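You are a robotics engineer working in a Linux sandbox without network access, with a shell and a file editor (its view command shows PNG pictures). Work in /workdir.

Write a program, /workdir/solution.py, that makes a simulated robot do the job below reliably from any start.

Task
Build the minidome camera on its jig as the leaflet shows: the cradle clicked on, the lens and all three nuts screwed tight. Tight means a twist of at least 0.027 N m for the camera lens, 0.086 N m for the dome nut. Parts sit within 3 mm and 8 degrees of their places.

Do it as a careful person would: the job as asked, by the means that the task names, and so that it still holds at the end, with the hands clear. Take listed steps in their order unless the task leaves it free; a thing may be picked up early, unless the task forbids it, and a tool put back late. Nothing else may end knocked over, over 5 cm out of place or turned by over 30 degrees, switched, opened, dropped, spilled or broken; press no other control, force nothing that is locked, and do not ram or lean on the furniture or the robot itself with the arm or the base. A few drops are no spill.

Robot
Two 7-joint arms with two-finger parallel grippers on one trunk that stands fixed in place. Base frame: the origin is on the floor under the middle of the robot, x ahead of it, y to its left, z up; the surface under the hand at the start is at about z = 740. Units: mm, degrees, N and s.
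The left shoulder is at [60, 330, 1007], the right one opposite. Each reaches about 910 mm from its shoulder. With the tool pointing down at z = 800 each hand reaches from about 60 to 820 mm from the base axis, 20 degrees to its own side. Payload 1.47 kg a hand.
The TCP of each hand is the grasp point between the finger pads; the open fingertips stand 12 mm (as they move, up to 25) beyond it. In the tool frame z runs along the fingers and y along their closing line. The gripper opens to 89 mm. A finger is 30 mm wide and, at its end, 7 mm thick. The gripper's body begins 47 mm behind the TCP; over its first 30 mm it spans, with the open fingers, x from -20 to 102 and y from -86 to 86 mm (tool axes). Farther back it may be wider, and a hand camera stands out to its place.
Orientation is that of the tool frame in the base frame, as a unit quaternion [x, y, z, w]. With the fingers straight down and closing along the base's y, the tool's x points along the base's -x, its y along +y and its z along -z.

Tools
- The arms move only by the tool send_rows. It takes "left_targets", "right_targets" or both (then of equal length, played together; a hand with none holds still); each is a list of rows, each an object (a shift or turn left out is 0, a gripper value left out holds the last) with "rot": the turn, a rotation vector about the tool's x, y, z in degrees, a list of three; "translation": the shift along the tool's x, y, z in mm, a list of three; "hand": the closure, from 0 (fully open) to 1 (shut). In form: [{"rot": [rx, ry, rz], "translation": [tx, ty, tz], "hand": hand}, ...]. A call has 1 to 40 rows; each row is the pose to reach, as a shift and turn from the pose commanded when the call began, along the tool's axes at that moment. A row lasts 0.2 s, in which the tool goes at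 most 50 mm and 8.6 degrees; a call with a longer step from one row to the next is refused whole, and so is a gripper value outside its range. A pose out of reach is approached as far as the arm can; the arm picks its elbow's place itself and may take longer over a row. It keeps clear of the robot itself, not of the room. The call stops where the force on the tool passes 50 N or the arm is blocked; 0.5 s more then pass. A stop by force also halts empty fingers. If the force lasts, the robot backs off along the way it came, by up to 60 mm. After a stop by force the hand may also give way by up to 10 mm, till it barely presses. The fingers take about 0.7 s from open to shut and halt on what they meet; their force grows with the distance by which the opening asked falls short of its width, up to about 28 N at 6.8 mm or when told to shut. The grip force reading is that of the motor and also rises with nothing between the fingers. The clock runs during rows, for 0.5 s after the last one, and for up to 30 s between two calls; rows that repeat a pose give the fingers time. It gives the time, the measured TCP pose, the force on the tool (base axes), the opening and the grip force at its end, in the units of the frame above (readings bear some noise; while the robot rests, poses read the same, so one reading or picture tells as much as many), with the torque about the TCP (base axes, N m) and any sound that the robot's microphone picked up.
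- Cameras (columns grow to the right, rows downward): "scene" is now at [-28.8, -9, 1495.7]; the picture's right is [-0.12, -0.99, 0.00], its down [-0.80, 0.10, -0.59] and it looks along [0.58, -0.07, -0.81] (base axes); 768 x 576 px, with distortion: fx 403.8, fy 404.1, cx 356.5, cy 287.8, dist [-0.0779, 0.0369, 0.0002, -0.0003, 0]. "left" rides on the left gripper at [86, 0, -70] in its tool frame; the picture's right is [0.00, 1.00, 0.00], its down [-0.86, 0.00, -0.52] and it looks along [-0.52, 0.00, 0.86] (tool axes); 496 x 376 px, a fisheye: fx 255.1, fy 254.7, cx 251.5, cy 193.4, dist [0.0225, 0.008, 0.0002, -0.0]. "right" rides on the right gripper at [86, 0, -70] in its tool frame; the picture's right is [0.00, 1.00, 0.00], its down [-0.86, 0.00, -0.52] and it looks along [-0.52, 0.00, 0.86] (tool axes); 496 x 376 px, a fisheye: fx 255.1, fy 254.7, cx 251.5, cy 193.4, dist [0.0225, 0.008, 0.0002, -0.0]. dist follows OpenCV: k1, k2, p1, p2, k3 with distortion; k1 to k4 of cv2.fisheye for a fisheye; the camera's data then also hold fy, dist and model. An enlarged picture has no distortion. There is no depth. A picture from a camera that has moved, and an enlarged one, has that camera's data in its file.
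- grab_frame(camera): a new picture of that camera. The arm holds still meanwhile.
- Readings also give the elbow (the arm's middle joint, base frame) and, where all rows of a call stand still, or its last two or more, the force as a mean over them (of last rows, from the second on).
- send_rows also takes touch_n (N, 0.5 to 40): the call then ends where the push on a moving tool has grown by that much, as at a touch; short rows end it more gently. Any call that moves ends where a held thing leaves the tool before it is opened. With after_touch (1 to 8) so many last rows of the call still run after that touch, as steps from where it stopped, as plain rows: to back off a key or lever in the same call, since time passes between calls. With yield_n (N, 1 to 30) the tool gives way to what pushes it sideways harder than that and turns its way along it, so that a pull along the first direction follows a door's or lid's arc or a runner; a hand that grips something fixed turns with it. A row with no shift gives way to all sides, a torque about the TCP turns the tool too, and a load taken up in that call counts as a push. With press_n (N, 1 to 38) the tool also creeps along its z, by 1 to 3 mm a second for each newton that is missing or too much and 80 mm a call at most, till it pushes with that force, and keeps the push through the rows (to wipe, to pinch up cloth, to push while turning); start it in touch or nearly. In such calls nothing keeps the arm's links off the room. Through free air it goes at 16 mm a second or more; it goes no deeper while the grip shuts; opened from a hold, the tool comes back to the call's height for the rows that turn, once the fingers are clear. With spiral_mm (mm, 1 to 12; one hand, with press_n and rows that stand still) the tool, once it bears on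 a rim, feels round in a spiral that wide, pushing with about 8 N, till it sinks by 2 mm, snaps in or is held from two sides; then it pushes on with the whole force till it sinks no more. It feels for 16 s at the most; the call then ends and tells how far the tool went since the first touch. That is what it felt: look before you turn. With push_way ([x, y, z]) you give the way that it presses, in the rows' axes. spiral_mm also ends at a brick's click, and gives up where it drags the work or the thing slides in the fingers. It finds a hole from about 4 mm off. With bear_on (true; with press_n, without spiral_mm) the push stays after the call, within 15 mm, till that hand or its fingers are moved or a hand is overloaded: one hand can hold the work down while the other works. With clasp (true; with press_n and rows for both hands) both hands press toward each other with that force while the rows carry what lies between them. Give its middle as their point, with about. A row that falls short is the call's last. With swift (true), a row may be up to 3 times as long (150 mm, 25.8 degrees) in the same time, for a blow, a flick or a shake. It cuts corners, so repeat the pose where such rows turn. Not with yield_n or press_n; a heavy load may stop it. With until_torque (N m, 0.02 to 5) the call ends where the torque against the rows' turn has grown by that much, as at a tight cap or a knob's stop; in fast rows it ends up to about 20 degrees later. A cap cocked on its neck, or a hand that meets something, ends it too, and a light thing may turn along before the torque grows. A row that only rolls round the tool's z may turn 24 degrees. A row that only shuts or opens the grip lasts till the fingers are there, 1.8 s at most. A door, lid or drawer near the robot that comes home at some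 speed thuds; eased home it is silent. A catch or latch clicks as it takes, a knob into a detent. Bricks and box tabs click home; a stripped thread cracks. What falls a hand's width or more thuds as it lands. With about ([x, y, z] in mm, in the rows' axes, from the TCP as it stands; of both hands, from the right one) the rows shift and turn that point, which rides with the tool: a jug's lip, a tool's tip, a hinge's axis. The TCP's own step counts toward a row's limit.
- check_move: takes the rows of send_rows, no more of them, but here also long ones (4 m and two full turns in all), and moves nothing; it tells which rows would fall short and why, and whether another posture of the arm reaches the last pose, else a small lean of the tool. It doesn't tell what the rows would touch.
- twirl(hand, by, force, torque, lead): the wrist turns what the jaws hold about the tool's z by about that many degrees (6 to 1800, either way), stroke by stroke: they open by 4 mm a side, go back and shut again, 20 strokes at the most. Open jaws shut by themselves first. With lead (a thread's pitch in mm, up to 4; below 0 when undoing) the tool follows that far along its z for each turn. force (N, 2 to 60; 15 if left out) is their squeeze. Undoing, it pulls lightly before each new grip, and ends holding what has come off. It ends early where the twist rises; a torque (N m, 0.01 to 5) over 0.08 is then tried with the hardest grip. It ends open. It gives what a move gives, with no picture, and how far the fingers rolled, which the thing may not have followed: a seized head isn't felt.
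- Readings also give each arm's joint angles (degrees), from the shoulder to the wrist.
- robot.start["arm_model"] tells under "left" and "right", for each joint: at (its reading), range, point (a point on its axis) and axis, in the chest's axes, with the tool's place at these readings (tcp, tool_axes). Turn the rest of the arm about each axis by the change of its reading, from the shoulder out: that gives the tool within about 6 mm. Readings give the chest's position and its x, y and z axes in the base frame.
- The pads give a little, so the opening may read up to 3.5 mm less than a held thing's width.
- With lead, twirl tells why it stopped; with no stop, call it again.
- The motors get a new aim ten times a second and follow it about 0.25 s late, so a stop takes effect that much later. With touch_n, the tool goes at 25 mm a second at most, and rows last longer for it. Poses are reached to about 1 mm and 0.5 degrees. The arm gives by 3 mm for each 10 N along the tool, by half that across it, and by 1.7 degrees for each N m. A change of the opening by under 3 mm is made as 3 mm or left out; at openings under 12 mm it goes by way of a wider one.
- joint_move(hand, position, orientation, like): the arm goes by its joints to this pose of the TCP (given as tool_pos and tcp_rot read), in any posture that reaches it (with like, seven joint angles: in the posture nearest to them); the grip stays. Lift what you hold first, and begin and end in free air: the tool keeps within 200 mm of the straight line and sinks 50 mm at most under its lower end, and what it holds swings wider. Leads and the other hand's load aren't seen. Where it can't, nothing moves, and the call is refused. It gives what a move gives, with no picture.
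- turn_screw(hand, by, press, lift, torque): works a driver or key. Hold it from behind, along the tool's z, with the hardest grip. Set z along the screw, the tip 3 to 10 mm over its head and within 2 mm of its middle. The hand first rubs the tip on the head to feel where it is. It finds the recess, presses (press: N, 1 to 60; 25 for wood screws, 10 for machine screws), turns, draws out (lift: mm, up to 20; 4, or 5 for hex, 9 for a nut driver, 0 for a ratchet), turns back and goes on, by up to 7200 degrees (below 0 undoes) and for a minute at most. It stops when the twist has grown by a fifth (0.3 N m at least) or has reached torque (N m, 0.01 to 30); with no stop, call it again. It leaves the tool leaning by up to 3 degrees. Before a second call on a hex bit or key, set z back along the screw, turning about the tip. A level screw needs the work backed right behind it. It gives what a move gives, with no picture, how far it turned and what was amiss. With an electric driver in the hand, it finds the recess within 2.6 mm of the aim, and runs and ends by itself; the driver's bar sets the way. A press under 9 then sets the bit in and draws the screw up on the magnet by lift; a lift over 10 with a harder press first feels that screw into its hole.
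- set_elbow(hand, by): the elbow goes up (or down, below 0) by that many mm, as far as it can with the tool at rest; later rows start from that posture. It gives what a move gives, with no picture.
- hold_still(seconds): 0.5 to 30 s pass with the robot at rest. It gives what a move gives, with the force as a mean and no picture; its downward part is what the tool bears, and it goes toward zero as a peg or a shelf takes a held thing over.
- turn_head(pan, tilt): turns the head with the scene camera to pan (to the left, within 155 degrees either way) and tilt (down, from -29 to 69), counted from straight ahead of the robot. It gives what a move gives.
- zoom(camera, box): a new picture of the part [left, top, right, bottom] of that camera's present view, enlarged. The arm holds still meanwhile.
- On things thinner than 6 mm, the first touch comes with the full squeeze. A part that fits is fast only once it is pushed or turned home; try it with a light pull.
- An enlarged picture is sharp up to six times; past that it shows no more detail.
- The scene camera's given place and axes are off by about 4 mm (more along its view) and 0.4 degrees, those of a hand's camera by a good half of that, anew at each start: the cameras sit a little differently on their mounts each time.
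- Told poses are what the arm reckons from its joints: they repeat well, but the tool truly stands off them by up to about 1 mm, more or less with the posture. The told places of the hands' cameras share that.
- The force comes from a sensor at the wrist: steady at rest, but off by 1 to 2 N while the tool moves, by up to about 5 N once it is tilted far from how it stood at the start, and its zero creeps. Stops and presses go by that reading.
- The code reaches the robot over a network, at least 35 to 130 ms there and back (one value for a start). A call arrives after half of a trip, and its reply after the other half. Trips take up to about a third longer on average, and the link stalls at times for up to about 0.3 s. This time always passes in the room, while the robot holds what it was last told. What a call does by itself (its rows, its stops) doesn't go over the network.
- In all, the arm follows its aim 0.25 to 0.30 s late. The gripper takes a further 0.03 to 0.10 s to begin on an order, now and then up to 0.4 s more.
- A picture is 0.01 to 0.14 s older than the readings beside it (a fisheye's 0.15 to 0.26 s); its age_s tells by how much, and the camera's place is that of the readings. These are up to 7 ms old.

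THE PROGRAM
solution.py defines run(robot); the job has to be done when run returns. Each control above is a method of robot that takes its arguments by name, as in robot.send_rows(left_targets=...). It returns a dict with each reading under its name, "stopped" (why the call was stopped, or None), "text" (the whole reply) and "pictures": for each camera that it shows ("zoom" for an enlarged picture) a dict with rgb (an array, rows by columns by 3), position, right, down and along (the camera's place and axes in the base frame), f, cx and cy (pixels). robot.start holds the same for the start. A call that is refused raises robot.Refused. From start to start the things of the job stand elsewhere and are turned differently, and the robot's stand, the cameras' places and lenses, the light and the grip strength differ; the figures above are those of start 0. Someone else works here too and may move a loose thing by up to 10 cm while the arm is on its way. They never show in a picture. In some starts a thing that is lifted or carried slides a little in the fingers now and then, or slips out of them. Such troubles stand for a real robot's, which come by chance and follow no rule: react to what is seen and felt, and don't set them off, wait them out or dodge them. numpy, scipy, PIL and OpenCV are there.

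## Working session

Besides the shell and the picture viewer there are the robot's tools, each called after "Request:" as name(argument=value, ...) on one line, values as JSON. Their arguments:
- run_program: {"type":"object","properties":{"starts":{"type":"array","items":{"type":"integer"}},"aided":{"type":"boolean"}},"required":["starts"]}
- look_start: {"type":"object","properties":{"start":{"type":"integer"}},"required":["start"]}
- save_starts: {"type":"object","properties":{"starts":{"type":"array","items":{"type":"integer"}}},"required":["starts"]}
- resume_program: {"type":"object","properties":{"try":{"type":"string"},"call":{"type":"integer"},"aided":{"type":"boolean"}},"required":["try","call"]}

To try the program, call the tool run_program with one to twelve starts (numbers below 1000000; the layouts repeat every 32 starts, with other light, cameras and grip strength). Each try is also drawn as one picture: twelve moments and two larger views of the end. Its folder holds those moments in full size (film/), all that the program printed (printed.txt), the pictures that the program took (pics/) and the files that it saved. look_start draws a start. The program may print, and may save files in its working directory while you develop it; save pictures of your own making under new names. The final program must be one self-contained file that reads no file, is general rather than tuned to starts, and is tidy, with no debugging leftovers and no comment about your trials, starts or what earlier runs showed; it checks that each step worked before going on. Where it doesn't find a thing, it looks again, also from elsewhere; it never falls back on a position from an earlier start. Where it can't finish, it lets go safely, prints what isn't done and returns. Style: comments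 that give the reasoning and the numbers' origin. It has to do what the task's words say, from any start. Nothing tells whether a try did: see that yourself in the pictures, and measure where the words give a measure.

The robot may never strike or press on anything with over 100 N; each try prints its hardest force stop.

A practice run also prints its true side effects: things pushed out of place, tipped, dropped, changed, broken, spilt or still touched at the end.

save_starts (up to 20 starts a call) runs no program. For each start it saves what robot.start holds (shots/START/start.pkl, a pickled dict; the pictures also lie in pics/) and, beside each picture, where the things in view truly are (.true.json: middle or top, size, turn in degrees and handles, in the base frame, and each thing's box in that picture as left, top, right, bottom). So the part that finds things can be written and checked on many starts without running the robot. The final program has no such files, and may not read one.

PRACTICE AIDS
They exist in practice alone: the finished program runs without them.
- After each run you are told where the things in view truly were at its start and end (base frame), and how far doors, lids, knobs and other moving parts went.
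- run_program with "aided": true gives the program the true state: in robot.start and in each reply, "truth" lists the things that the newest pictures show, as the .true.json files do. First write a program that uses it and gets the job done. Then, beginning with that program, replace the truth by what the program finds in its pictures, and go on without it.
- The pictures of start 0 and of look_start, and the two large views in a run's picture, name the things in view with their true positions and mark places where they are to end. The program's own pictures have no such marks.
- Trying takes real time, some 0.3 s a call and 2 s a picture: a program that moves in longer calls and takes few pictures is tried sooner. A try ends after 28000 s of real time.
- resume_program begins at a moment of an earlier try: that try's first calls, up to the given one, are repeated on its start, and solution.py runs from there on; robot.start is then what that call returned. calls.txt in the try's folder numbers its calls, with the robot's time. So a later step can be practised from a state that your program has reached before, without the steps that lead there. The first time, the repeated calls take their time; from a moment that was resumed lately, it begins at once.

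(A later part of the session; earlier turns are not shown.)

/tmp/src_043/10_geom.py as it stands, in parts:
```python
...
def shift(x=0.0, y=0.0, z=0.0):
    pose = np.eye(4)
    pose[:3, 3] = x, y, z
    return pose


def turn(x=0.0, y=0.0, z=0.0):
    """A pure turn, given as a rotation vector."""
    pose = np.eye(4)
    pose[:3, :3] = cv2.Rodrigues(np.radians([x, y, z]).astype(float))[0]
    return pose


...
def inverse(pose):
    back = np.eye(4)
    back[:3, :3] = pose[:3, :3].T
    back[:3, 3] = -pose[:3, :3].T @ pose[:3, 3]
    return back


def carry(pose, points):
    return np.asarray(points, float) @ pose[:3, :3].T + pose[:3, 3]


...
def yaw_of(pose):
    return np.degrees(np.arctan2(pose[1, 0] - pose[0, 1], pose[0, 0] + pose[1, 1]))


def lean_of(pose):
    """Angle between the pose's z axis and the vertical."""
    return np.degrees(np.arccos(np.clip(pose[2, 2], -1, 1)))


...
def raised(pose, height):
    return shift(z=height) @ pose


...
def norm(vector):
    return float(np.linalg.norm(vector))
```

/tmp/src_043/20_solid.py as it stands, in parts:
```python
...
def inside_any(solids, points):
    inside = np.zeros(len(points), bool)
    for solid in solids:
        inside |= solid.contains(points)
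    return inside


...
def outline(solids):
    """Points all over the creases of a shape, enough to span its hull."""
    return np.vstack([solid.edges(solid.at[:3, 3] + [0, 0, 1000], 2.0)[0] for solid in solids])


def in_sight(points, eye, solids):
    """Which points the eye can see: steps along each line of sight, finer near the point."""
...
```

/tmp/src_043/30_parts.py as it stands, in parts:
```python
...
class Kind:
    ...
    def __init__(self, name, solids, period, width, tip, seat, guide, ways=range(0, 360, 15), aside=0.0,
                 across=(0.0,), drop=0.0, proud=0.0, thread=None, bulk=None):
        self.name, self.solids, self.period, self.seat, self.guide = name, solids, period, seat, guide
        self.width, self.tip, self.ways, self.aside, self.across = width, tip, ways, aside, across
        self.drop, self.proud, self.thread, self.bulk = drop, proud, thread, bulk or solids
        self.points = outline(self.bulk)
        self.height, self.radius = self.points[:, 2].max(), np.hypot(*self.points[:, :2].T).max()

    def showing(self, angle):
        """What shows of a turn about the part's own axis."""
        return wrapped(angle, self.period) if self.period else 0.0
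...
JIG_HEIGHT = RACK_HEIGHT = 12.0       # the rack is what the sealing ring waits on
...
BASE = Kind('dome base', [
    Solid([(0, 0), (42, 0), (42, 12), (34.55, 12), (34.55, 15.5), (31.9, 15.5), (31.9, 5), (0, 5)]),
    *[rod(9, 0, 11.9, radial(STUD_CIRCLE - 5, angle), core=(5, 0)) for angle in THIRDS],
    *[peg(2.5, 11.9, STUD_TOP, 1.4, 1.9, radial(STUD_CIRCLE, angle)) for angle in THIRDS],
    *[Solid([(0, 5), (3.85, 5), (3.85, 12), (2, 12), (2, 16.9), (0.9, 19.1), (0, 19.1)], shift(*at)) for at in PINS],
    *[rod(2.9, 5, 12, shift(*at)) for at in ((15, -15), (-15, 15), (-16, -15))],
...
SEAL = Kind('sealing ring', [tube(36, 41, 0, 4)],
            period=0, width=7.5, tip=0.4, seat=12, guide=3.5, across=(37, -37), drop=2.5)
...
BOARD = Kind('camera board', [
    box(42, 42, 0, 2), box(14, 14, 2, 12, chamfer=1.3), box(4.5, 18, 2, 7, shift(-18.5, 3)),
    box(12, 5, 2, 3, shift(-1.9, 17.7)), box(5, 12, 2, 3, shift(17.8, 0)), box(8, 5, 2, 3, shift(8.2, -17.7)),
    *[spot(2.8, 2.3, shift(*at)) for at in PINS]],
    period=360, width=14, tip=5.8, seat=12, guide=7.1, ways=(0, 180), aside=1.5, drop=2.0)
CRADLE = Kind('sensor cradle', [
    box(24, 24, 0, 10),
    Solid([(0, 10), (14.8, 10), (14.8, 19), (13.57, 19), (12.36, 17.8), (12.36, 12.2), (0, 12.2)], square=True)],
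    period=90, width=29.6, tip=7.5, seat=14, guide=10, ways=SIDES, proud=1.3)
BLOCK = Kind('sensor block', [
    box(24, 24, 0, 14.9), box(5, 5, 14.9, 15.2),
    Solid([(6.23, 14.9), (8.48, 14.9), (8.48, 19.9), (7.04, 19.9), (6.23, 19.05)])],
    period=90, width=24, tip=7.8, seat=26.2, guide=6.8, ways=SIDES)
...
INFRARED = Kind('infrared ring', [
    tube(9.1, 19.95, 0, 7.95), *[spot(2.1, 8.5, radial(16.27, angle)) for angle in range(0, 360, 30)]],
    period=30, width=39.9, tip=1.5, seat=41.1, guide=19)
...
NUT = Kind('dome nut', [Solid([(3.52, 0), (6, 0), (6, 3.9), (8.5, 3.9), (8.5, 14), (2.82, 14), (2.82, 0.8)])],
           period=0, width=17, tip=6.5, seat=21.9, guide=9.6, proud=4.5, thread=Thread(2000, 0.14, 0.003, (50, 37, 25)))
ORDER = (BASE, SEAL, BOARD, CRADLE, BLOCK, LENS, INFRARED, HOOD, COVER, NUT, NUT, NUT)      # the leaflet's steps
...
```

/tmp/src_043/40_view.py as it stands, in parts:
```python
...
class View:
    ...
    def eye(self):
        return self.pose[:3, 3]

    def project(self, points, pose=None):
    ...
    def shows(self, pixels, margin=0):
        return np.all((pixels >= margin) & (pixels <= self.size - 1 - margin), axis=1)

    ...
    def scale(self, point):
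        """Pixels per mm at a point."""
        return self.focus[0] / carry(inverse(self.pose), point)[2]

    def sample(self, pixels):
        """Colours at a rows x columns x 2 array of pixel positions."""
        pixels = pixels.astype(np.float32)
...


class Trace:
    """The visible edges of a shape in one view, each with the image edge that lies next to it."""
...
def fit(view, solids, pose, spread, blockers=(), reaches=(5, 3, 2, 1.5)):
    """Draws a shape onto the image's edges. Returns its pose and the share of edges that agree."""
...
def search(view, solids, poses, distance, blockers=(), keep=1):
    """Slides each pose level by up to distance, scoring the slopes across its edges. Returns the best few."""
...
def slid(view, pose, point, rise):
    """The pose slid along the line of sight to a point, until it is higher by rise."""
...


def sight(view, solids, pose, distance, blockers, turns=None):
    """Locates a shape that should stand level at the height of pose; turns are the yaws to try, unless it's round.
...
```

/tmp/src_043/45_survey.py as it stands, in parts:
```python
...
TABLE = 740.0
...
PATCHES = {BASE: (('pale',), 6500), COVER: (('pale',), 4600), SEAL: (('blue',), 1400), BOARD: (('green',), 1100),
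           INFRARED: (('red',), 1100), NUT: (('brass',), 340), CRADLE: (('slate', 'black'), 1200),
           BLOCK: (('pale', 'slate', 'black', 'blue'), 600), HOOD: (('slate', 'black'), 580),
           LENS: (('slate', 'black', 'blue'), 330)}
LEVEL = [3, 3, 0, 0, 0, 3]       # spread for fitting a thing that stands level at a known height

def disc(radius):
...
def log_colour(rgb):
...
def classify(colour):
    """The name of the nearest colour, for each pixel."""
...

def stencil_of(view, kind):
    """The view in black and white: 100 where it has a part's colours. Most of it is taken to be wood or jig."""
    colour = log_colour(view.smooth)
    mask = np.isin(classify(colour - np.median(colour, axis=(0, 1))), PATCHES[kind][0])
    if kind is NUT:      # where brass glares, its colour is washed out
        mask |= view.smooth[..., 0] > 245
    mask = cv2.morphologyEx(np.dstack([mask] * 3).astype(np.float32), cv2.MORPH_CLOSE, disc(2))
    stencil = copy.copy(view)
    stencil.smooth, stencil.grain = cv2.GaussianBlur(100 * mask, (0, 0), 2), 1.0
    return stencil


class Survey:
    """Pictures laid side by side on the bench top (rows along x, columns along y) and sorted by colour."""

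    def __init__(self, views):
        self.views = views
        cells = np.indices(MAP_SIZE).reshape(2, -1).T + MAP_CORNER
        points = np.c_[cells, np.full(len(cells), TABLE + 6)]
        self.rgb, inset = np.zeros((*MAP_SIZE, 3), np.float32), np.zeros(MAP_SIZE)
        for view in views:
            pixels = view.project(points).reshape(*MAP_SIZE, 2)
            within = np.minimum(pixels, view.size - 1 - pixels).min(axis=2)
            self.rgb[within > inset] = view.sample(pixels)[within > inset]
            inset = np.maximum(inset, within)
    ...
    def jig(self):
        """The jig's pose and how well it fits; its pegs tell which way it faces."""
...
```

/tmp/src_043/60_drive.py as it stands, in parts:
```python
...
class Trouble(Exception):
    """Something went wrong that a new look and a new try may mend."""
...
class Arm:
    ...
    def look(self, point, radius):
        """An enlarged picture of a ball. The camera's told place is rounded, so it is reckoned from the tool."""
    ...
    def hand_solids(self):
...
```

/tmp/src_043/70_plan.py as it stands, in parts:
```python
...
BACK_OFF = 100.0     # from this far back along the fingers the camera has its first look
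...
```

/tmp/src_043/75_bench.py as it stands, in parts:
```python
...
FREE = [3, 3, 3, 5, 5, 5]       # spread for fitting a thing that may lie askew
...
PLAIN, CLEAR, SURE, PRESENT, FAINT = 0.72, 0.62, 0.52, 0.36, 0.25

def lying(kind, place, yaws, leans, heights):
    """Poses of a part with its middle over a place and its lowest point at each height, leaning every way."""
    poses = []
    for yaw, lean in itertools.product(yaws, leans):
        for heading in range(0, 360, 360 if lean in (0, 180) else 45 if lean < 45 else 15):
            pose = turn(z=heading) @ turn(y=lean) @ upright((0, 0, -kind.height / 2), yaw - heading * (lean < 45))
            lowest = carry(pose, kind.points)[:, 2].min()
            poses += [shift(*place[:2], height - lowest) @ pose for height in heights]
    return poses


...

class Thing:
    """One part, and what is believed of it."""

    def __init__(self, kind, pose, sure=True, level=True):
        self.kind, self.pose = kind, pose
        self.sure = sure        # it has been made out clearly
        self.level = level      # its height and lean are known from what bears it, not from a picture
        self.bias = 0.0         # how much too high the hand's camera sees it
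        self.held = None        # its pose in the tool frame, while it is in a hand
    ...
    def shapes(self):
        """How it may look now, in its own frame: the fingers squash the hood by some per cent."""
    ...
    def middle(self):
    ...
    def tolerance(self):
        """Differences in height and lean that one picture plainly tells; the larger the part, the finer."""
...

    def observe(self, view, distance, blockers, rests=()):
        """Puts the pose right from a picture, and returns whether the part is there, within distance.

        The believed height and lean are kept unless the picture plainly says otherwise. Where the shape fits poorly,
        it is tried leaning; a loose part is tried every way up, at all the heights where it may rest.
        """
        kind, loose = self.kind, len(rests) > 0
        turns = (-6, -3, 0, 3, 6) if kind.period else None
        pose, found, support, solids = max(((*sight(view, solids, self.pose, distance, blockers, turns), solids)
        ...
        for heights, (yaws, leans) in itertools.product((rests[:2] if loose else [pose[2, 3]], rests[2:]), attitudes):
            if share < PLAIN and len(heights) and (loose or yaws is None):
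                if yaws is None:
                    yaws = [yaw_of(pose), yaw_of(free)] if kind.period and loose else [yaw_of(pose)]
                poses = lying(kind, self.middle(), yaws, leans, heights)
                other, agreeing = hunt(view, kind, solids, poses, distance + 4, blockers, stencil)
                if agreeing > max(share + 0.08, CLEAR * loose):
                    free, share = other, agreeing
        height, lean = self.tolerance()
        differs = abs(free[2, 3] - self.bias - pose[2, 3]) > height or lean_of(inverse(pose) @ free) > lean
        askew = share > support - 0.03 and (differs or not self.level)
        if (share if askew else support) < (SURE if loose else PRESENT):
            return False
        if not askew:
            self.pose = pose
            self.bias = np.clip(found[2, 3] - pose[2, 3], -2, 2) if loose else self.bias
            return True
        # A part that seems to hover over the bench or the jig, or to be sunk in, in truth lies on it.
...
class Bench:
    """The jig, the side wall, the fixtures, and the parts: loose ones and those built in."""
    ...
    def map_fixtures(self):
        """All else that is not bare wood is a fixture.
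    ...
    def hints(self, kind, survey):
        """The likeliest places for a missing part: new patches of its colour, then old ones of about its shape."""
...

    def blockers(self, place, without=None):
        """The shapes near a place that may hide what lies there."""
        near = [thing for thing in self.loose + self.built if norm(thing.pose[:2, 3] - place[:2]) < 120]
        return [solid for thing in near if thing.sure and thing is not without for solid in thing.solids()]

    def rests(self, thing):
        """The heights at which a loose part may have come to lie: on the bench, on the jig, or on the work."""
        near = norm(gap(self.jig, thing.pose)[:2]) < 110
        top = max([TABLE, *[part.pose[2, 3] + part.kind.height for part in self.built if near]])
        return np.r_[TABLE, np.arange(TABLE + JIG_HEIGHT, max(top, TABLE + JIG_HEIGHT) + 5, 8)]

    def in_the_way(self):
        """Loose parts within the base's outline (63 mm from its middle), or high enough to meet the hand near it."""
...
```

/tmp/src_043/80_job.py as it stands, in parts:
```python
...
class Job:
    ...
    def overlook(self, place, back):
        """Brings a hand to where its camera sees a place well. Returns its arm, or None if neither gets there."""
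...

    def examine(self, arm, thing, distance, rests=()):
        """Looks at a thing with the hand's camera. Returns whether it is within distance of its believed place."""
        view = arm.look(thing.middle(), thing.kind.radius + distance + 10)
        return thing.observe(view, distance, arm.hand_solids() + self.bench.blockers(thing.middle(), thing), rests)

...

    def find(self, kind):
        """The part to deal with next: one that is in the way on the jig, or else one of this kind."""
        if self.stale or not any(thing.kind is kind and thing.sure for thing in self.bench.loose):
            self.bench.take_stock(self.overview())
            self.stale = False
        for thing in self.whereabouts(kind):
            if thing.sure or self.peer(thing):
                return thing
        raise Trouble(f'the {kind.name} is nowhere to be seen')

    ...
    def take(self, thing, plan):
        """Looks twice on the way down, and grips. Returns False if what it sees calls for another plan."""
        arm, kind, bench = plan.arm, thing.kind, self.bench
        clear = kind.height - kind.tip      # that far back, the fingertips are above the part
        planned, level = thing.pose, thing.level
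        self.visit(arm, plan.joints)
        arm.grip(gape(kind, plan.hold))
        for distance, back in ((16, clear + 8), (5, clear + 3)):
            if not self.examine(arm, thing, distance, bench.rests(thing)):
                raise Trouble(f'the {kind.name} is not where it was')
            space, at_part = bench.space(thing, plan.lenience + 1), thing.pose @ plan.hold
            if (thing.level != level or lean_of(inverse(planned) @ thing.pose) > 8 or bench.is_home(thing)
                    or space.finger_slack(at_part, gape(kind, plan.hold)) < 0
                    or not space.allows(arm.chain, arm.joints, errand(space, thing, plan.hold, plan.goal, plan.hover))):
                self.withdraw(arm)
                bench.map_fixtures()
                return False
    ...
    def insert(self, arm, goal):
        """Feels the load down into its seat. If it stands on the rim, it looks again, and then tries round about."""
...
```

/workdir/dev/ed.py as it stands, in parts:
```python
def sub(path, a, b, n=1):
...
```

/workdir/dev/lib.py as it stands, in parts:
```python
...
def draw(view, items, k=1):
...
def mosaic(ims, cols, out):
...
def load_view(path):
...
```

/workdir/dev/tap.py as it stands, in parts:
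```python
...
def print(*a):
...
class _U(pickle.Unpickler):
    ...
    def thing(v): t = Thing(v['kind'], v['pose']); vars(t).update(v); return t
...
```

```bash
cd /workdir; cat > /tmp/e1.py <<'E'
import sys; sys.path.insert(0,'dev')
from ed import sub
sub('src/30_parts.py', """        self.height, self.radius = self.points[:, 2].max(), np.hypot(*self.points[:, :2].T).max()
""", """        self.height, self.radius = self.points[:, 2].max(), np.hypot(*self.points[:, :2].T).max()
        grid = np.mgrid[-self.radius:self.radius:2, -self.radius:self.radius:2, 0.9:self.height:2].reshape(3, -1).T
        self.filling = grid[inside_any(solids, grid)]
""")
s=open('src/45_survey.py').read()
a=s.index('def stencil_of'); b=s.index('class Survey')
s=s[:a]+'''def stencil_of(view, kind):
    """The view in black and white: 1 where it has a part's colours. Most of it is taken to be wood or jig."""
    colour = log_colour(view.smooth)
    mask = np.isin(classify(colour - np.median(colour, axis=(0, 1))), PATCHES[kind][0])
    if kind is NUT:      # where brass glares, its colour is washed out
        mask |= view.smooth[..., 0] > 245
    mask = cv2.morphologyEx(np.dstack([mask] * 3).astype(np.float32), cv2.MORPH_CLOSE, disc(2))
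    stencil = copy.copy(view)
    stencil.smooth, stencil.grain = cv2.GaussianBlur(mask, (0, 0), 2), 0.01
    return stencil


def blots(stencil, kind, near, known):
    """Patches of a stencil that may be the part, and not the known points. Gives each as a point beside near."""
    per_mm, mask = stencil.scale(near), np.uint8(stencil.smooth[..., 0] > 0.5)
    for pixel in stencil.project(known).round().astype(int):
        cv2.circle(mask, tuple(pixel), int(3 * per_mm), 0, -1)
    _, _, stats, middles = cv2.connectedComponentsWithStats(cv2.morphologyEx(mask, cv2.MORPH_OPEN, disc(int(per_mm))))
    sizes = stats[1:, cv2.CC_STAT_AREA] / per_mm ** 2 / PATCHES[kind][1]
    rays = np.c_[(middles[1:] - stencil.centre) / stencil.focus, np.ones(len(sizes))][(sizes > 0.2) & (sizes < 2.5)]
    return sorted(carry(stencil.pose, rays * stencil.focus[0] / per_mm), key=lambda point: norm(point - near))


'''+s[b:]
open('src/45_survey.py','w').write(s)

s=open('src/75_bench.py').read()
a=s.index('def lying'); b=s.index('class Thing')
s=s[:a]+'''class Hunt:
    """The search for a part in one picture, in any attitude.

    A loose part that is not pale, as the base is, has a stencil of its colour. That leads the search and judges the fits.
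    """

    def __init__(self, view, kind, solids, blockers, loose):
        self.view, self.kind, self.solids, self.blockers, self.loose = view, kind, solids, blockers, loose
        self.stencil = stencil_of(view, kind) if loose and 'pale' not in PATCHES[kind][0] else None

    def lying(self, place, yaws, leans, heights):
        """Poses along the line of sight to a place, with the lowest point at each height, leaning every way."""
        poses = []
        for yaw, lean in itertools.product(yaws, leans):
            for heading in range(0, 360, 360 if lean in (0, 180) else 45 if lean < 25 else 15):
                pose = turn(z=heading) @ turn(y=lean) @ turn(z=yaw - heading * (lean < 25))
                pose = shift(*place) @ pose @ shift(z=-self.kind.height / 2)
                lowest = carry(pose, self.kind.points)[:, 2].min()
                poses += [slid(self.view, pose, place, height - lowest) for height in heights]
        return poses

    def credit(self, pose):
        """How far to believe a fit of a loose part, up to 1.

        A few edges agree anywhere, so a pose that is much hidden counts for less. So does one that would stick in other
        things, or lacks the part's colour; as faces seen at a slant mirror the wood, two thirds of it are enough.
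        A lens or nut that stands on its head looks like an upright one sunk in the bench by 4 mm, twice what the camera
        may misjudge.
        """
        view, kind = self.view, self.kind
        seen, whole = (len(Trace(view, kind.solids, pose, hiding).points) for hiding in (self.blockers, ()))
        points, filling = carry(pose, outline(kind.solids)), carry(pose, kind.filling)
        pixels = view.project(filling[in_sight(filling, view.eye, self.blockers)])
        coloured = self.stencil.sample(pixels[None]).mean() if self.stencil and len(pixels) else 1.0
        sunk = TABLE - 2 - points[:, 2].min() if kind.thread else 0.0
        doubts = [1.5 * seen / max(whole, 1), 1.1 - 2 * inside_any(self.blockers, points).mean(), 1 - sunk / 6]
        self.last = coloured
        return np.clip([*doubts, 1.5 * coloured], 0, 1).prod() if self.loose else 1.0

    def best(self, place, distance, *attitudes):
        """The best fit within distance of a place: its pose and the share of its edges that agree, times its credit."""
        view, solids = self.view, self.solids
        starts = search(self.stencil or view, solids, self.lying(place, *attitudes), distance, keep=6)
        if starts:      # off its place a shape is seen at another angle, so it is laid out anew where it seems to be
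            place = carry(starts[0], [0, 0, self.kind.height / 2])
            starts += search(view, solids, self.lying(place, *attitudes), min(distance, 6), keep=6)
        fits = [fit(view, solids, start, FREE, self.blockers) for start in starts]
        return max([(pose, share * self.credit(pose)) for pose, share in fits], key=lambda found: found[1],
                   default=(None, 0.0))


'''+s[b:]
a=s.index('    def observe'); b=s.index('        height, lean = self.tolerance()\n        differs')
s=s[:a]+'''    def observe(self, view, distance, blockers, rests=(), alike=np.zeros((0, 3))):
        """Puts the pose right from a picture, and returns whether the part is there, within distance.

        The believed height and lean are kept unless the picture plainly says otherwise. Where the shape fits poorly,
        it is tried leaning. A loose part is tried every way up, at all the heights where it may rest, and also
        wherever its colour shows and is not that of the points alike.
        """
        kind, loose = self.kind, len(rests) > 0
        turns = (-6, -3, 0, 3, 6) if kind.period else None
        pose, found, support, solids = max(((*sight(view, solids, self.pose, distance, blockers, turns), solids)
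                                            for solids in self.shapes()), key=lambda sighting: sighting[2])
        hunt = Hunt(view, kind, solids, blockers, loose)
        free, share = fit(view, solids, found, FREE, blockers)
        support, share = support * hunt.credit(found), share * hunt.credit(free)
        slight = np.degrees(np.arcsin(np.minimum(np.array([3, 7, 14]) / (2 * kind.radius), 0.4)))     # an edge lifted
        any_yaw, some_yaws = (np.arange(0, kind.period or 1, step) for step in (10, 30))
        attitudes = ((any_yaw, [0]), (None, slight), ([0], [75, 90]), (any_yaw, [180]), (some_yaws, [30, 45, 60]))
        places = [(np.r_[self.middle()[:2], np.mean(rests if loose else pose[2, 3]) + kind.height / 2], distance + 4)]
        if hunt.stencil and kind is not SEAL:
            places[:0] = [(blot, 4 + kind.radius / 2) for blot in blots(hunt.stencil, kind, places[0][0], alike)[:3]]
        # Among many heights the likeliest two, the bench and the jig, would be lost; they get a round of their own.
        rounds = (rests[:2], rests[2:]) if loose else ([pose[2, 3]],)
        for (place, within), heights, (yaws, leans) in itertools.product(places, rounds, attitudes):
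            if share < PLAIN and len(heights) and (loose or yaws is None):
                if yaws is None:
                    yaws = [yaw_of(pose), yaw_of(free)] if kind.period and loose else [yaw_of(pose)]
                other, agreeing = hunt.best(place, within, yaws, leans, heights)
                if agreeing > max(share + 0.08, CLEAR * loose):
                    free, share = other, agreeing
'''+s[b:]
open('src/75_bench.py','w').write(s)
sub('src/75_bench.py', "np.arange(TABLE + JIG_HEIGHT, max(top, TABLE + JIG_HEIGHT) + 5, 8)", "np.arange(TABLE + JIG_HEIGHT, max(top, TABLE + JIG_HEIGHT) + 7, 12)")
sub('src/75_bench.py', '''    def rests(self, thing):''', '''    def alike(self, thing):
        """Points all through the other parts that share a colour with this one."""
        colours = set(PATCHES[thing.kind][0])
        return np.vstack([np.zeros((0, 3)), *[carry(other.pose, other.kind.filling) for other in self.loose + self.built
                                              if other.sure and other is not thing
                                              and colours & set(PATCHES[other.kind][0])]])

    def rests(self, thing):''')
E
python3 /tmp/e1.py
cat >> dev/lib.py <<'E'
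KK = {(k.name.split()[-1] if k is not INFRARED else 'ir'): k for k in ORDER}
def things_in(blockers):
    """recovers the known things from recorded blockers"""
    out = []
    for s in blockers:
        for k in set(ORDER):
            f = k.solids[1 if k is CRADLE else 2 if k is BLOCK else 0]
            if f.profile.shape == s.profile.shape and np.allclose(f.profile, s.profile, atol=0.9) and np.allclose(f.core, s.core): out.append(Thing(k, s.at @ inverse(f.at)))
    return out
def alike_in(blockers, kind):
    b = Bench(0); b.built = things_in(blockers); return b.alike(Thing(kind, np.eye(4)))
def new_rests(rests):
    rests = np.array(rests, float)
    return rests[:2] if len(rests) == 4 and rests[2] == 760 else np.r_[740, np.arange(752, rests[-1] + 5, 12)] if len(rests) > 2 and rests[2] == 760 else rests
E
cat > /tmp/d6.py <<'E'
__file__='/workdir/dev/lib.py'
exec(open('dev/lib.py').read())
import sys
_h=Hunt.best
def best(self,place,within,yaws,leans,heights):
    c=time.process_time(); o=_h(self,place,within,yaws,leans,heights)
    if o[0] is not None and (o[1]>0.4 or '-v' in sys.argv): self.credit(o[0]); print('   hunt',place.round(),within,np.round(leans),'->',carry(o[0],[0,0,self.kind.height/2]).round(),'lean %.0f %.2f col %.2f %.1fs'%(lean_of(o[0]),o[1],self.last,time.process_time()-c))
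    return o
Hunt.best=best
ims=[]
for c in sys.argv[1:]:
    if c[0]=='-': continue
    v,d,bl=load_view('runs/%s.pkl'%c); k=KK[d['name']]; t=Thing(k,d['before'].copy(),level=d['level']); print(c); c0=time.process_time()
    ok=t.observe(v,d['distance'],bl,new_rests(d['rests']),alike_in(bl,k)); print(ok,t.middle(),'lean %.0f'%lean_of(t.pose),'%.0fs'%(time.process_time()-c0))
    ims+=[draw(v,[(k.solids,t.pose,bl)] if ok else []), np.uint8(stencil_of(v,k).smooth*200)]
mosaic([cv2.resize(i,(400,400)) for i in ims],4,'pics/a.png')
E
export OMP_NUM_THREADS=1; python3 /tmp/d6.py 043_start41/v376_lens 043_start41/v397_lens 043_start43/v374_ir 043_start43/v420_ir 043_start32/v587_nut 043_start41/v421_lens
```

```text
043_start41/v376_lens
   hunt [655. -82. 787.] 8.0 [0] -> [658. -91. 759.] lean 7 0.52 col 0.95 0.7s
   hunt [655. -82. 787.] 8.0 [11. 24. 24.] -> [658. -89. 763.] lean 13 0.57 col 0.94 1.0s
   hunt [655. -82. 787.] 8.0 [75 90] -> [659. -91. 760.] lean 72 0.57 col 0.95 1.3s
   hunt [655. -82. 787.] 8.0 [180] -> [659. -90. 761.] lean 161 0.55 col 0.96 0.8s
   hunt [655. -82. 787.] 8.0 [30 45 60] -> [658. -91. 762.] lean 48 0.55 col 0.96 1.7s
   hunt [655. -82. 787.] 8.0 [0] -> [655. -85. 774.] lean 2 0.48 col 0.93 0.8s
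   hunt [655. -82. 787.] 8.0 [11. 24. 24.] -> [656. -88. 772.] lean 26 0.53 col 0.92 1.4s
   hunt [655. -82. 787.] 8.0 [75 90] -> [658. -90. 764.] lean 75 0.48 col 0.95 2.1s
   hunt [655. -82. 787.] 8.0 [180] -> [656. -87. 764.] lean 170 0.44 col 0.89 0.8s
   hunt [655. -82. 787.] 8.0 [30 45 60] -> [659. -89. 767.] lean 25 0.56 col 0.92 2.5s
   hunt [599. -42. 751.] 8.0 [0] -> [600. -35. 757.] lean 15 0.45 col 0.65 0.5s
   hunt [599. -42. 751.] 8.0 [75 90] -> [598. -35. 760.] lean 92 0.48 col 0.65 1.1s
   hunt [599. -42. 751.] 8.0 [0] -> [599. -32. 772.] lean 12 0.40 col 0.64 0.8s
   hunt [599. -42. 751.] 8.0 [75 90] -> [604. -32. 781.] lean 90 0.72 col 0.75 1.9s
True [604.38 -32.18 781.19] lean 90 33s
043_start41/v397_lens
   hunt [660. -90. 765.] 8.0 [0] -> [662. -90. 758.] lean 7 0.51 col 0.80 0.7s
   hunt [660. -90. 765.] 8.0 [11. 24. 24.] -> [660. -93. 772.] lean 26 0.59 col 0.86 1.0s
   hunt [660. -90. 765.] 8.0 [75 90] -> [660. -90. 761.] lean 95 0.64 col 0.80 1.4s
   hunt [660. -90. 765.] 8.0 [180] -> [659. -91. 769.] lean 172 0.47 col 0.90 0.8s
   hunt [660. -90. 765.] 8.0 [30 45 60] -> [659. -91. 763.] lean 64 0.51 col 0.88 1.6s
   hunt [660. -90. 765.] 8.0 [0] -> [661. -92. 774.] lean 6 0.50 col 0.88 0.8s
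   hunt [660. -90. 765.] 8.0 [11. 24. 24.] -> [663. -97. 790.] lean 14 0.54 col 0.84 1.3s
   hunt [660. -90. 765.] 8.0 [75 90] -> [663. -94. 783.] lean 77 0.60 col 0.81 1.9s
   hunt [660. -90. 765.] 8.0 [180] -> [660. -94. 780.] lean 178 0.48 col 0.86 0.8s
   hunt [660. -90. 765.] 8.0 [30 45 60] -> [663. -98. 801.] lean 65 0.53 col 0.78 2.5s
   hunt [651. -69. 779.] 44 [75 90] -> [662. -91. 763.] lean 81 0.55 col 0.77 1.2s
   hunt [651. -69. 779.] 44 [75 90] -> [662. -91. 771.] lean 69 0.57 col 0.83 2.2s
True [659.61 -89.67 760.52] lean 95 25s
043_start43/v374_ir
   hunt [623. -36. 772.] 13.975000000000001 [30 45 60] -> [621. -34. 786.] lean 45 0.95 col 0.81 7.8s
True [621.45 -33.65 785.78] lean 45 24s
043_start43/v420_ir
   hunt [622. -36. 789.] 13.975000000000001 [75 90] -> [625. -37. 777.] lean 75 0.46 col 0.79 5.9s
   hunt [622. -36. 789.] 13.975000000000001 [30 45 60] -> [620. -33. 784.] lean 45 0.95 col 0.83 7.9s
True [619.65 -32.81 783.84] lean 45 25s
043_start32/v587_nut
False [702.75 -38.06 820.4 ] lean 0 23s
043_start41/v421_lens
   hunt [663. -88. 776.] 8.0 [0] -> [659. -90. 763.] lean 12 0.51 col 0.86 0.7s
   hunt [663. -88. 776.] 8.0 [11. 24. 24.] -> [663. -88. 766.] lean 31 0.54 col 0.77 1.0s
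   hunt [663. -88. 776.] 8.0 [75 90] -> [655. -93. 747.] lean 75 0.59 col 0.82 1.4s
   hunt [663. -88. 776.] 8.0 [180] -> [659. -87. 765.] lean 177 0.46 col 0.87 0.8s
   hunt [663. -88. 776.] 8.0 [30 45 60] -> [663. -88. 765.] lean 48 0.55 col 0.74 1.6s
   hunt [663. -88. 776.] 8.0 [0] -> [666. -88. 777.] lean 7 0.52 col 0.77 0.8s
   hunt [663. -88. 776.] 8.0 [11. 24. 24.] -> [663. -86. 779.] lean 16 0.50 col 0.84 1.4s
   hunt [663. -88. 776.] 8.0 [75 90] -> [670. -84. 795.] lean 75 0.57 col 0.70 2.0s
   hunt [663. -88. 776.] 8.0 [180] -> [671. -83. 798.] lean 174 0.49 col 0.72 0.8s
   hunt [663. -88. 776.] 8.0 [30 45 60] -> [664. -87. 770.] lean 48 0.55 col 0.73 2.5s
   hunt [665. -38. 763.] 8.0 [75 90] -> [669. -38. 794.] lean 72 0.52 col 0.70 1.9s
   hunt [665. -38. 763.] 8.0 [180] -> [671. -38. 797.] lean 178 0.41 col 0.73 0.8s
   hunt [651. -69. 779.] 44 [0] -> [655. -95. 748.] lean 7 0.49 col 0.87 0.5s
   hunt [651. -69. 779.] 44 [11. 24. 24.] -> [664. -88. 768.] lean 29 0.55 col 0.77 1.2s
   hunt [651. -69. 779.] 44 [180] -> [656. -93. 751.] lean 172 0.44 col 0.86 0.7s
   hunt [651. -69. 779.] 44 [30 45 60] -> [664. -87. 772.] lean 60 0.55 col 0.74 1.8s
   hunt [651. -69. 779.] 44 [0] -> [665. -88. 776.] lean 8 0.53 col 0.77 0.8s
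   hunt [651. -69. 779.] 44 [11. 24. 24.] -> [667. -86. 782.] lean 8 0.48 col 0.75 1.5s
   hunt [651. -69. 779.] 44 [75 90] -> [671. -35. 805.] lean 74 0.46 col 0.59 2.4s
   hunt [651. -69. 779.] 44 [180] -> [666. -86. 783.] lean 164 0.47 col 0.76 0.8s
   hunt [651. -69. 779.] 44 [30 45 60] -> [664. -89. 778.] lean 27 0.42 col 0.81 3.0s
False [650.71 -69.4  822.35] lean 0 39s
```

View /workdir/pics/a.png

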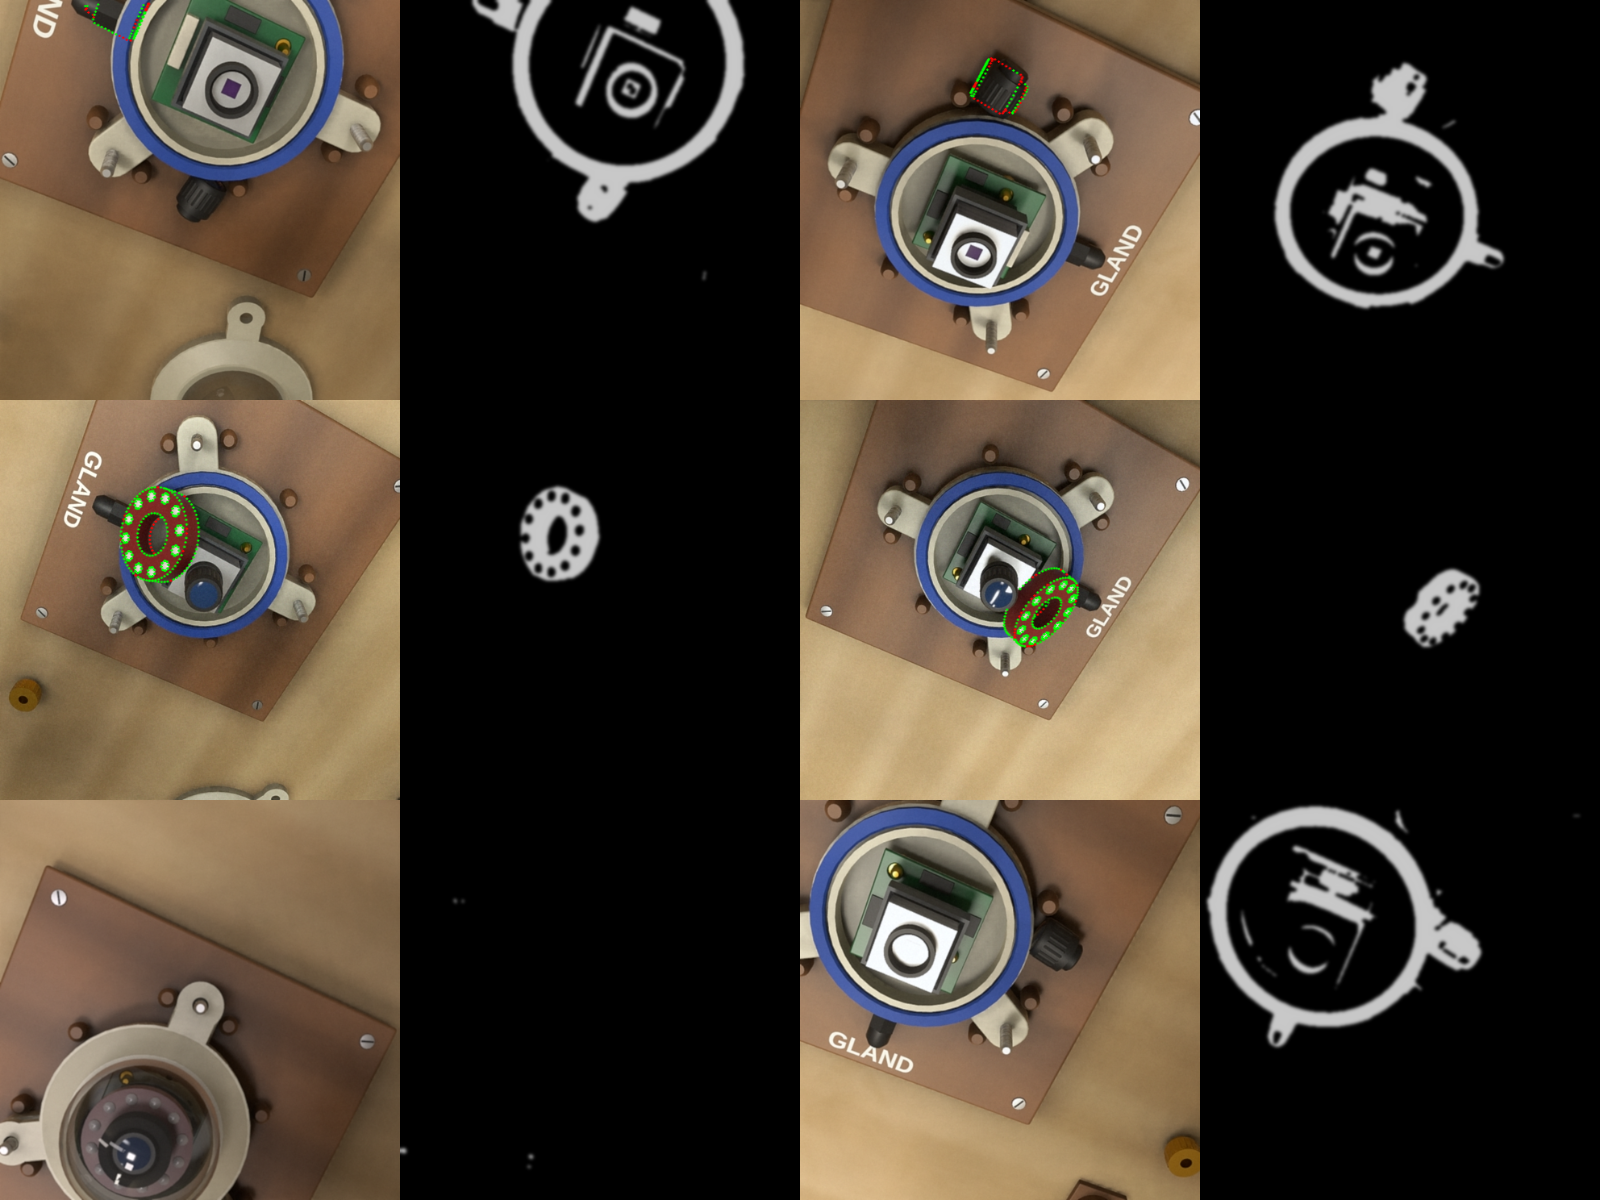

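```bash
cd /workdir; cat > /tmp/w1.py <<'E'
__file__='/workdir/dev/lib.py'
exec(open('dev/lib.py').read())
for run in ('043_start47','043_start43'):
    print(run)
    for g in sorted(glob.glob('runs/%s/v*.pkl'%run))[::3]:
        v,d,bl=load_view(g)
        if 'rests' not in d: continue
        c=log_colour(v.smooth); print('  ',g[-15:-4].ljust(12),len(d['rests']),d['distance'],np.median(c,axis=(0,1)), v.eye.round())
E
python3 /tmp/w1.py
```

```text
043_start47
   7/v060_base  2 16 [ 5.03  0.22 -0.36] [518.  26. 931.]
   7/v079_ring  2 5 [ 4.83  0.19 -0.33] [758.  60. 860.]
   7/v104_ring  6 5 [ 4.71  0.19 -0.32] [610. -13. 884.]
   7/v131_ring  6 5 [ 4.49  0.21 -0.35] [696. 128. 847.]
   /v163_board  2 16 [ 5.16  0.18 -0.32] [707. 201. 941.]
   /v189_board  6 16 [ 4.96  0.17 -0.27] [754.  45. 952.]
   /v210_board  2 5 [ 4.64  0.25 -0.39] [523. -40. 855.]
   /v220_board  0 4 [ 4.12  0.16 -0.29] [737. -39. 889.]
   v246_cradle  2 16 [ 4.99  0.22 -0.35] [556.   6. 942.]
   v253_cradle  0 5 [ 4.04  0.23 -0.33] [ 648. -127.  893.]
   /v273_block  2 16 [ 5.03  0.23 -0.37] [454. 243. 943.]
   /v297_block  2 5 [ 4.53  0.26 -0.39] [552.  -7. 863.]
   /v308_block  0 4 [ 4.23  0.14 -0.27] [ 645. -125.  907.]
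   7/v330_lens  0 4 [ 4.11  0.17 -0.27] [724.   3. 919.]
   t47/v406_ir  2 5 [ 4.56  0.28 -0.41] [ 456. -112.  851.]
   t47/v433_ir  0 5 [ 4.5   0.23 -0.33] [ 670. -125.  922.]
   7/v473_hood  2 5 [ 4.3   0.25 -0.38] [ 800. -337.  854.]
   7/v483_hood  0 4 [ 4.09  0.22 -0.24] [724.   4. 925.]
   47/v504_nut  2 16 [ 5.07  0.23 -0.37] [ 557. -184.  943.]
   47/v528_nut  2 5 [ 4.29  0.28 -0.42] [ 505. -225.  858.]
   47/v566_nut  2 16 [ 4.98  0.19 -0.34] [807.  32. 965.]
   47/v590_nut  2 5 [ 4.16  0.28 -0.43] [809.  44. 881.]
   47/v602_nut  0 4 [ 4.57  0.29 -0.34] [627. -56. 927.]
043_start43
   3/v045_base  0 5 [ 4.95  0.14 -0.29] [572. -39. 866.]
   3/v055_ring  2 16 [ 5.03  0.16 -0.32] [759.  57. 954.]
   3/v062_ring  0 5 [ 4.55  0.16 -0.31] [ 660. -134.  884.]
   /v073_board  2 5 [ 4.9   0.16 -0.34] [449. 338. 862.]
   v110_cradle  2 16 [ 5.02  0.15 -0.3 ] [748.  91. 949.]
   v117_cradle  0 5 [ 4.02  0.14 -0.26] [734. -41. 899.]
   /v139_block  2 16 [ 5.07  0.15 -0.31] [712. 250. 950.]
   /v163_block  2 5 [ 4.73  0.18 -0.35] [580. 183. 869.]
   /v173_block  0 4 [ 4.27  0.05 -0.18] [560. -40. 914.]
   3/v200_lens  2 16 [ 4.84  0.15 -0.33] [799.  -5. 961.]
   3/v232_lens  2 16 [ 4.98  0.14 -0.3 ] [ 641. -316.  940.]
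   3/v263_lens  2 16 [ 5.02  0.14 -0.3 ] [ 654. -354.  939.]
   3/v270_lens  0 5 [ 4.01  0.13 -0.27] [ 689. -112.  911.]
   3/v348_lens  0 4 [ 3.97  0.06 -0.22] [717.   0. 917.]
   t43/v374_ir  10 40 [ 4.75  0.18 -0.32] [ 609.   33. 1028.]
   t43/v401_ir  2 40 [ 4.54  0.18 -0.36] [ 772. -331.  893.]
   t43/v439_ir  10 40 [ 4.63  0.17 -0.26] [727.  14. 982.]
   t43/v482_ir  10 40 [ 4.69  0.2  -0.29] [616.  49. 982.]
   t43/v498_ir  2 40 [ 4.56  0.18 -0.36] [ 790. -332.  892.]
```

```bash
cd /workdir; cat > /tmp/e2.py <<'E'
import sys; sys.path.insert(0,'dev')
from ed import sub
s=open('src/45_survey.py').read()
a=s.index('def stencil_of'); b=s.index('class Survey')
s=s[:a]+'''def stencil_of(view, kind, alike):
    """The view in shades: 1 where it has a part's colours, but under a half at the points alike, which are other things.

    Most of the view is taken to be wood or jig. A pale part has no stencil, as it is too like the base and the wood.
    """
    if 'pale' in PATCHES[kind][0]:
        return None
    colour = log_colour(view.smooth)
    mask = np.isin(classify(colour - np.median(colour, axis=(0, 1))), PATCHES[kind][0])
    if kind is NUT:      # where brass glares, its colour is washed out
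        mask |= view.smooth[..., 0] > 245
    weight = np.ones(mask.shape, np.float32)
    for point, pixel in zip(alike, view.project(alike).astype(int)):
        cv2.circle(weight, tuple(pixel), int(3 * view.scale(point)), 0.45, -1)
    mask = cv2.morphologyEx(np.float32(mask), cv2.MORPH_CLOSE, disc(2)) * weight
    stencil = copy.copy(view)
    stencil.smooth, stencil.grain = cv2.GaussianBlur(np.dstack([mask] * 3), (0, 0), 2), 0.01
    return stencil


def blots(stencil, kind, near):
    """Patches of a stencil that are about a part's size, each as a point level with near, the nearest first."""
    per_mm = stencil.scale(near)
    mask = cv2.morphologyEx(np.uint8(stencil.smooth[..., 0] > 0.5), cv2.MORPH_OPEN, disc(int(per_mm)))
    _, _, stats, middles = cv2.connectedComponentsWithStats(mask)
    sizes = stats[1:, cv2.CC_STAT_AREA] / per_mm ** 2 / PATCHES[kind][1]
    rays = np.c_[(middles[1:] - stencil.centre) / stencil.focus, np.ones(len(sizes))] @ stencil.pose[:3, :3].T
    points = stencil.eye + rays * (near[2] - stencil.eye[2]) / rays[:, 2:]
    return sorted(points[(sizes > 0.2) & (sizes < 2.5)], key=lambda point: norm(point - near))


'''+s[b:]
open('src/45_survey.py','w').write(s)
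sub('src/45_survey.py', "LEVEL = [3", "BLACK_BITS = {BASE: BASE.filling[:, 0] < -42, BOARD: BOARD.filling[:, 2] > 2}      # the gland; the plug and the chips\nLEVEL = [3")
s=open('src/75_bench.py').read()
a=s.index('class Hunt'); b=s.index('    def lying')
s=s[:a]+'''class Hunt:
    """The search for a part in one picture, in any attitude. The stencil of its colour, if there is one, leads it."""

    def __init__(self, view, kind, solids, blockers, stencil):
        self.view, self.kind, self.solids, self.blockers, self.stencil = view, kind, solids, blockers, stencil

'''+s[b:]
a=s.index('    def credit'); b=s.index('    def best')
s=s[:a]+'''    def credit(self, pose):
        """How far to believe a fit, up to 1. A few edges agree anywhere, so a pose that is much hidden counts for less.

        So does one that would stick in other things. A lens or nut that stands on its head looks like an upright one
        sunk in the bench by 4 mm, twice what the camera may misjudge.
        """
        kind = self.kind
        seen, whole = (len(Trace(self.view, kind.solids, pose, hiding).points) for hiding in (self.blockers, ()))
        points = carry(pose, outline(kind.solids))
        sunk = TABLE - 2 - points[:, 2].min() if kind.thread else 0.0
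        doubts = [1.5 * seen / max(whole, 1), 1.1 - 2 * inside_any(self.blockers, points).mean(), 1 - sunk / 6]
        return np.clip(doubts, 0, 1).prod()

    def coloured(self, pose):
        """How well a fit has the part's colour, up to 1. Faces seen at a slant mirror the wood, so two thirds will do."""
        filling = carry(pose, self.kind.filling)
        pixels = self.view.project(filling[in_sight(filling, self.view.eye, self.blockers)])
        return min(1.5 * self.stencil.sample(pixels[None]).mean(), 1.0) if self.stencil and len(pixels) else 1.0

'''+s[b:]
open('src/75_bench.py','w').write(s)
sub('src/75_bench.py', '''        return max([(pose, share * self.credit(pose)) for pose, share in fits], key=lambda found: found[1],
                   default=(None, 0.0))''', '''        return max([(pose, share * self.credit(pose) * self.coloured(pose)) for pose, share in fits],
                   key=lambda found: found[1], default=(None, 0.0))''')
s=open('src/75_bench.py').read()
a=s.index('    def observe'); b=s.index('        height, lean = self.tolerance()\n        differs')
s=s[:a]+'''    def observe(self, view, distance, blockers, rests=(), stencil=None):
        """Puts the pose right from a picture, and returns whether the part is there, within distance.

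        The believed height and lean are kept unless the picture plainly says otherwise. Where the shape fits poorly,
        it is tried leaning; a loose part is tried every way up, at all the heights where it may rest.
        """
        kind, loose = self.kind, len(rests) > 0
        turns = (-6, -3, 0, 3, 6) if kind.period else None
        pose, found, support, solids = max(((*sight(view, solids, self.pose, distance, blockers, turns), solids)
                                            for solids in self.shapes()), key=lambda sighting: sighting[2])
        hunt = Hunt(view, kind, solids, blockers, stencil)
        free, share = fit(view, solids, found, FREE, blockers)
        if loose:
            support, share = support * hunt.credit(found), share * hunt.credit(free)
        if not self.sure:
            support, share = support * hunt.coloured(found), share * hunt.coloured(free)
        slight = np.degrees(np.arcsin(np.minimum(np.array([3, 7, 14]) / (2 * kind.radius), 0.4)))     # an edge lifted
        any_yaw, some_yaws = (np.arange(0, kind.period or 1, step) for step in (10, 30))
        attitudes = ((any_yaw, [0]), ([0], [75, 90]), (any_yaw, [180]), (None, slight), (some_yaws, [30, 45, 60]))
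        # Among many heights the likeliest two, the bench and the jig, would be lost; they get a round of their own.
        for heights, (yaws, leans) in itertools.product((rests[:2] if loose else [pose[2, 3]], rests[2:]), attitudes):
            if share < PLAIN and len(heights) and (loose or yaws is None):
                if yaws is None:
                    yaws = [yaw_of(pose), yaw_of(free)] if kind.period and loose else [yaw_of(pose)]
                other, agreeing = hunt.best(self.middle(), distance + 4, yaws, leans, heights)
                if agreeing > max(share + 0.08, CLEAR * loose):
                    free, share = other, agreeing
'''+s[b:]
a=s.index('    def alike'); b=s.index('    def rests')
s=s[:a]+'''    def alike(self, thing):
        """Points all through the other parts, where they share a colour with this one."""
        colours, points = set(PATCHES[thing.kind][0]), np.zeros((0, 3))
        for other in self.near(thing.middle(), thing):
            if colours & set(PATCHES[other.kind][0]):
                points = np.r_[points, carry(other.pose, other.kind.filling)]
            elif 'black' in colours and other.kind in BLACK_BITS:
                points = np.r_[points, carry(other.pose, other.kind.filling[BLACK_BITS[other.kind]])]
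        return points

'''+s[b:]
a=s.index('    def blockers'); b=s.index('    def alike')
s=s[:a]+'''    def near(self, place, without):
        return [thing for thing in self.loose + self.built
                if thing.sure and thing is not without and norm(thing.pose[:2, 3] - place[:2]) < 120]

    def blockers(self, place, without=None):
        """The shapes near a place that may hide what lies there."""
        return [solid for thing in self.near(place, without) for solid in thing.solids()]

'''+s[b:]
open('src/75_bench.py','w').write(s)

s=open('src/80_job.py').read()
a=s.index('    def examine'); b=s.index('    def find(self')
s=s[:a]+'''    def examine(self, arm, thing, distance, loose=False):
        """Looks at a thing with the hand's camera. Returns whether it is within distance of its believed place."""
        bench = self.bench
        view = arm.look(thing.middle(), thing.kind.radius + distance + 10)
        more = (bench.rests(thing), stencil_of(view, thing.kind, bench.alike(thing))) if loose else ()
        return thing.observe(view, distance, arm.hand_solids() + bench.blockers(thing.middle(), thing), *more)

    def peer(self, doubtful):
        """Looks from close by for a part that may be about, first where its colour shows. Returns it, or None."""
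        bench, kind, place = self.bench, doubtful.kind, doubtful.middle()
        bench.loose = [other for other in bench.loose if other.sure or other.kind is not kind]
        arm = self.overlook(doubtful.pose[:3, 3], BACK_OFF + 30)
        if arm is None:
            return None
        stencil = stencil_of(arm.look(place, 85), kind, bench.alike(doubtful))
        guesses = [(Thing(kind, shift(*blot - place) @ doubtful.pose, sure=False, level=False), 6 + kind.radius / 2)
                   for blot in (blots(stencil, kind, place)[:3] if stencil else [])]
        for thing, distance in [*guesses, (doubtful, 40)]:
            if self.examine(arm, thing, distance, loose=True):
                thing.sure = True
                bench.loose = [thing] + [other for other in bench.loose
                                         if norm(other.middle() - thing.middle()) > (10 if other.sure else 20)]
                bench.map_fixtures()
                return thing
        return None

    def whereabouts(self, kind):
        """Where a part may be: where one was lost, where the head saw it, and what only the hands' cameras see."""
        bench = self.bench
        yield from bench.in_the_way()
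        seen = [thing for thing in bench.loose if thing.kind is kind and thing.sure]
        leads = [lead for lead in reversed(bench.leads) if lead.kind is kind]
        while bench.lost and len(seen) < ORDER[len(bench.built):].count(kind):
            yield bench.lost.pop()      # a missing nut may well be in the way of the others
        yield from seen
        yield from bench.hints(kind, bench.survey)
        for pose in [lead.pose for lead in leads[:2] + leads[2:][-1:]] + [raised(bench.jig, 10)]:
            yield Thing(kind, pose, sure=False, level=False)
        for place in itertools.product((450, 750), (-300, 0, 300), (TABLE,)):
            arm = self.overlook(np.array(place), 220)
            if arm:
                yield from bench.hints(kind, Survey([arm.look(np.array(place), 220)]))

'''+s[b:]
open('src/80_job.py','w').write(s)
sub('src/80_job.py','''            if thing.sure or self.peer(thing):
                return thing
        raise Trouble(f'the {kind.name} is nowhere''','''            thing = thing if thing.sure else self.peer(thing)
            if thing:
                return thing
        raise Trouble(f'the {kind.name} is nowhere''')
sub('src/80_job.py','self.examine(arm, thing, distance, bench.rests(thing))','self.examine(arm, thing, distance, loose=True)')
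E
python3 /tmp/e2.py; grep -n "leads\|lost" src/*.py
```

```text
src/75_bench.py:11:    """The search for a part in one picture, in any attitude. The stencil of its colour, if there is one, leads it."""
src/75_bench.py:108:        # Among many heights the likeliest two, the bench and the jig, would be lost; they get a round of their own.
src/75_bench.py:142:        self.leads = []         # where parts were when something went wrong
src/75_bench.py:163:                        suspect = any(lead.kind is kind and norm(gap(lead.pose, pose)[:2]) < 15 for lead in self.leads)
src/80_job.py:143:        """Where a part may be: where one was lost, where the head saw it, and what only the hands' cameras see."""
src/80_job.py:147:        leads = [lead for lead in reversed(bench.leads) if lead.kind is kind]
src/80_job.py:148:        while bench.lost and len(seen) < ORDER[len(bench.built):].count(kind):
src/80_job.py:149:            yield bench.lost.pop()      # a missing nut may well be in the way of the others
src/80_job.py:152:        for pose in [lead.pose for lead in leads[:2] + leads[2:][-1:]] + [raised(bench.jig, 10)]:
src/80_job.py:417:            with contextlib.suppress(Trouble):      # fingers that come off the rim may report a lost load
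src/80_job.py:457:            self.bench.leads.append(Thing(self.current.kind, self.current.pose))
```

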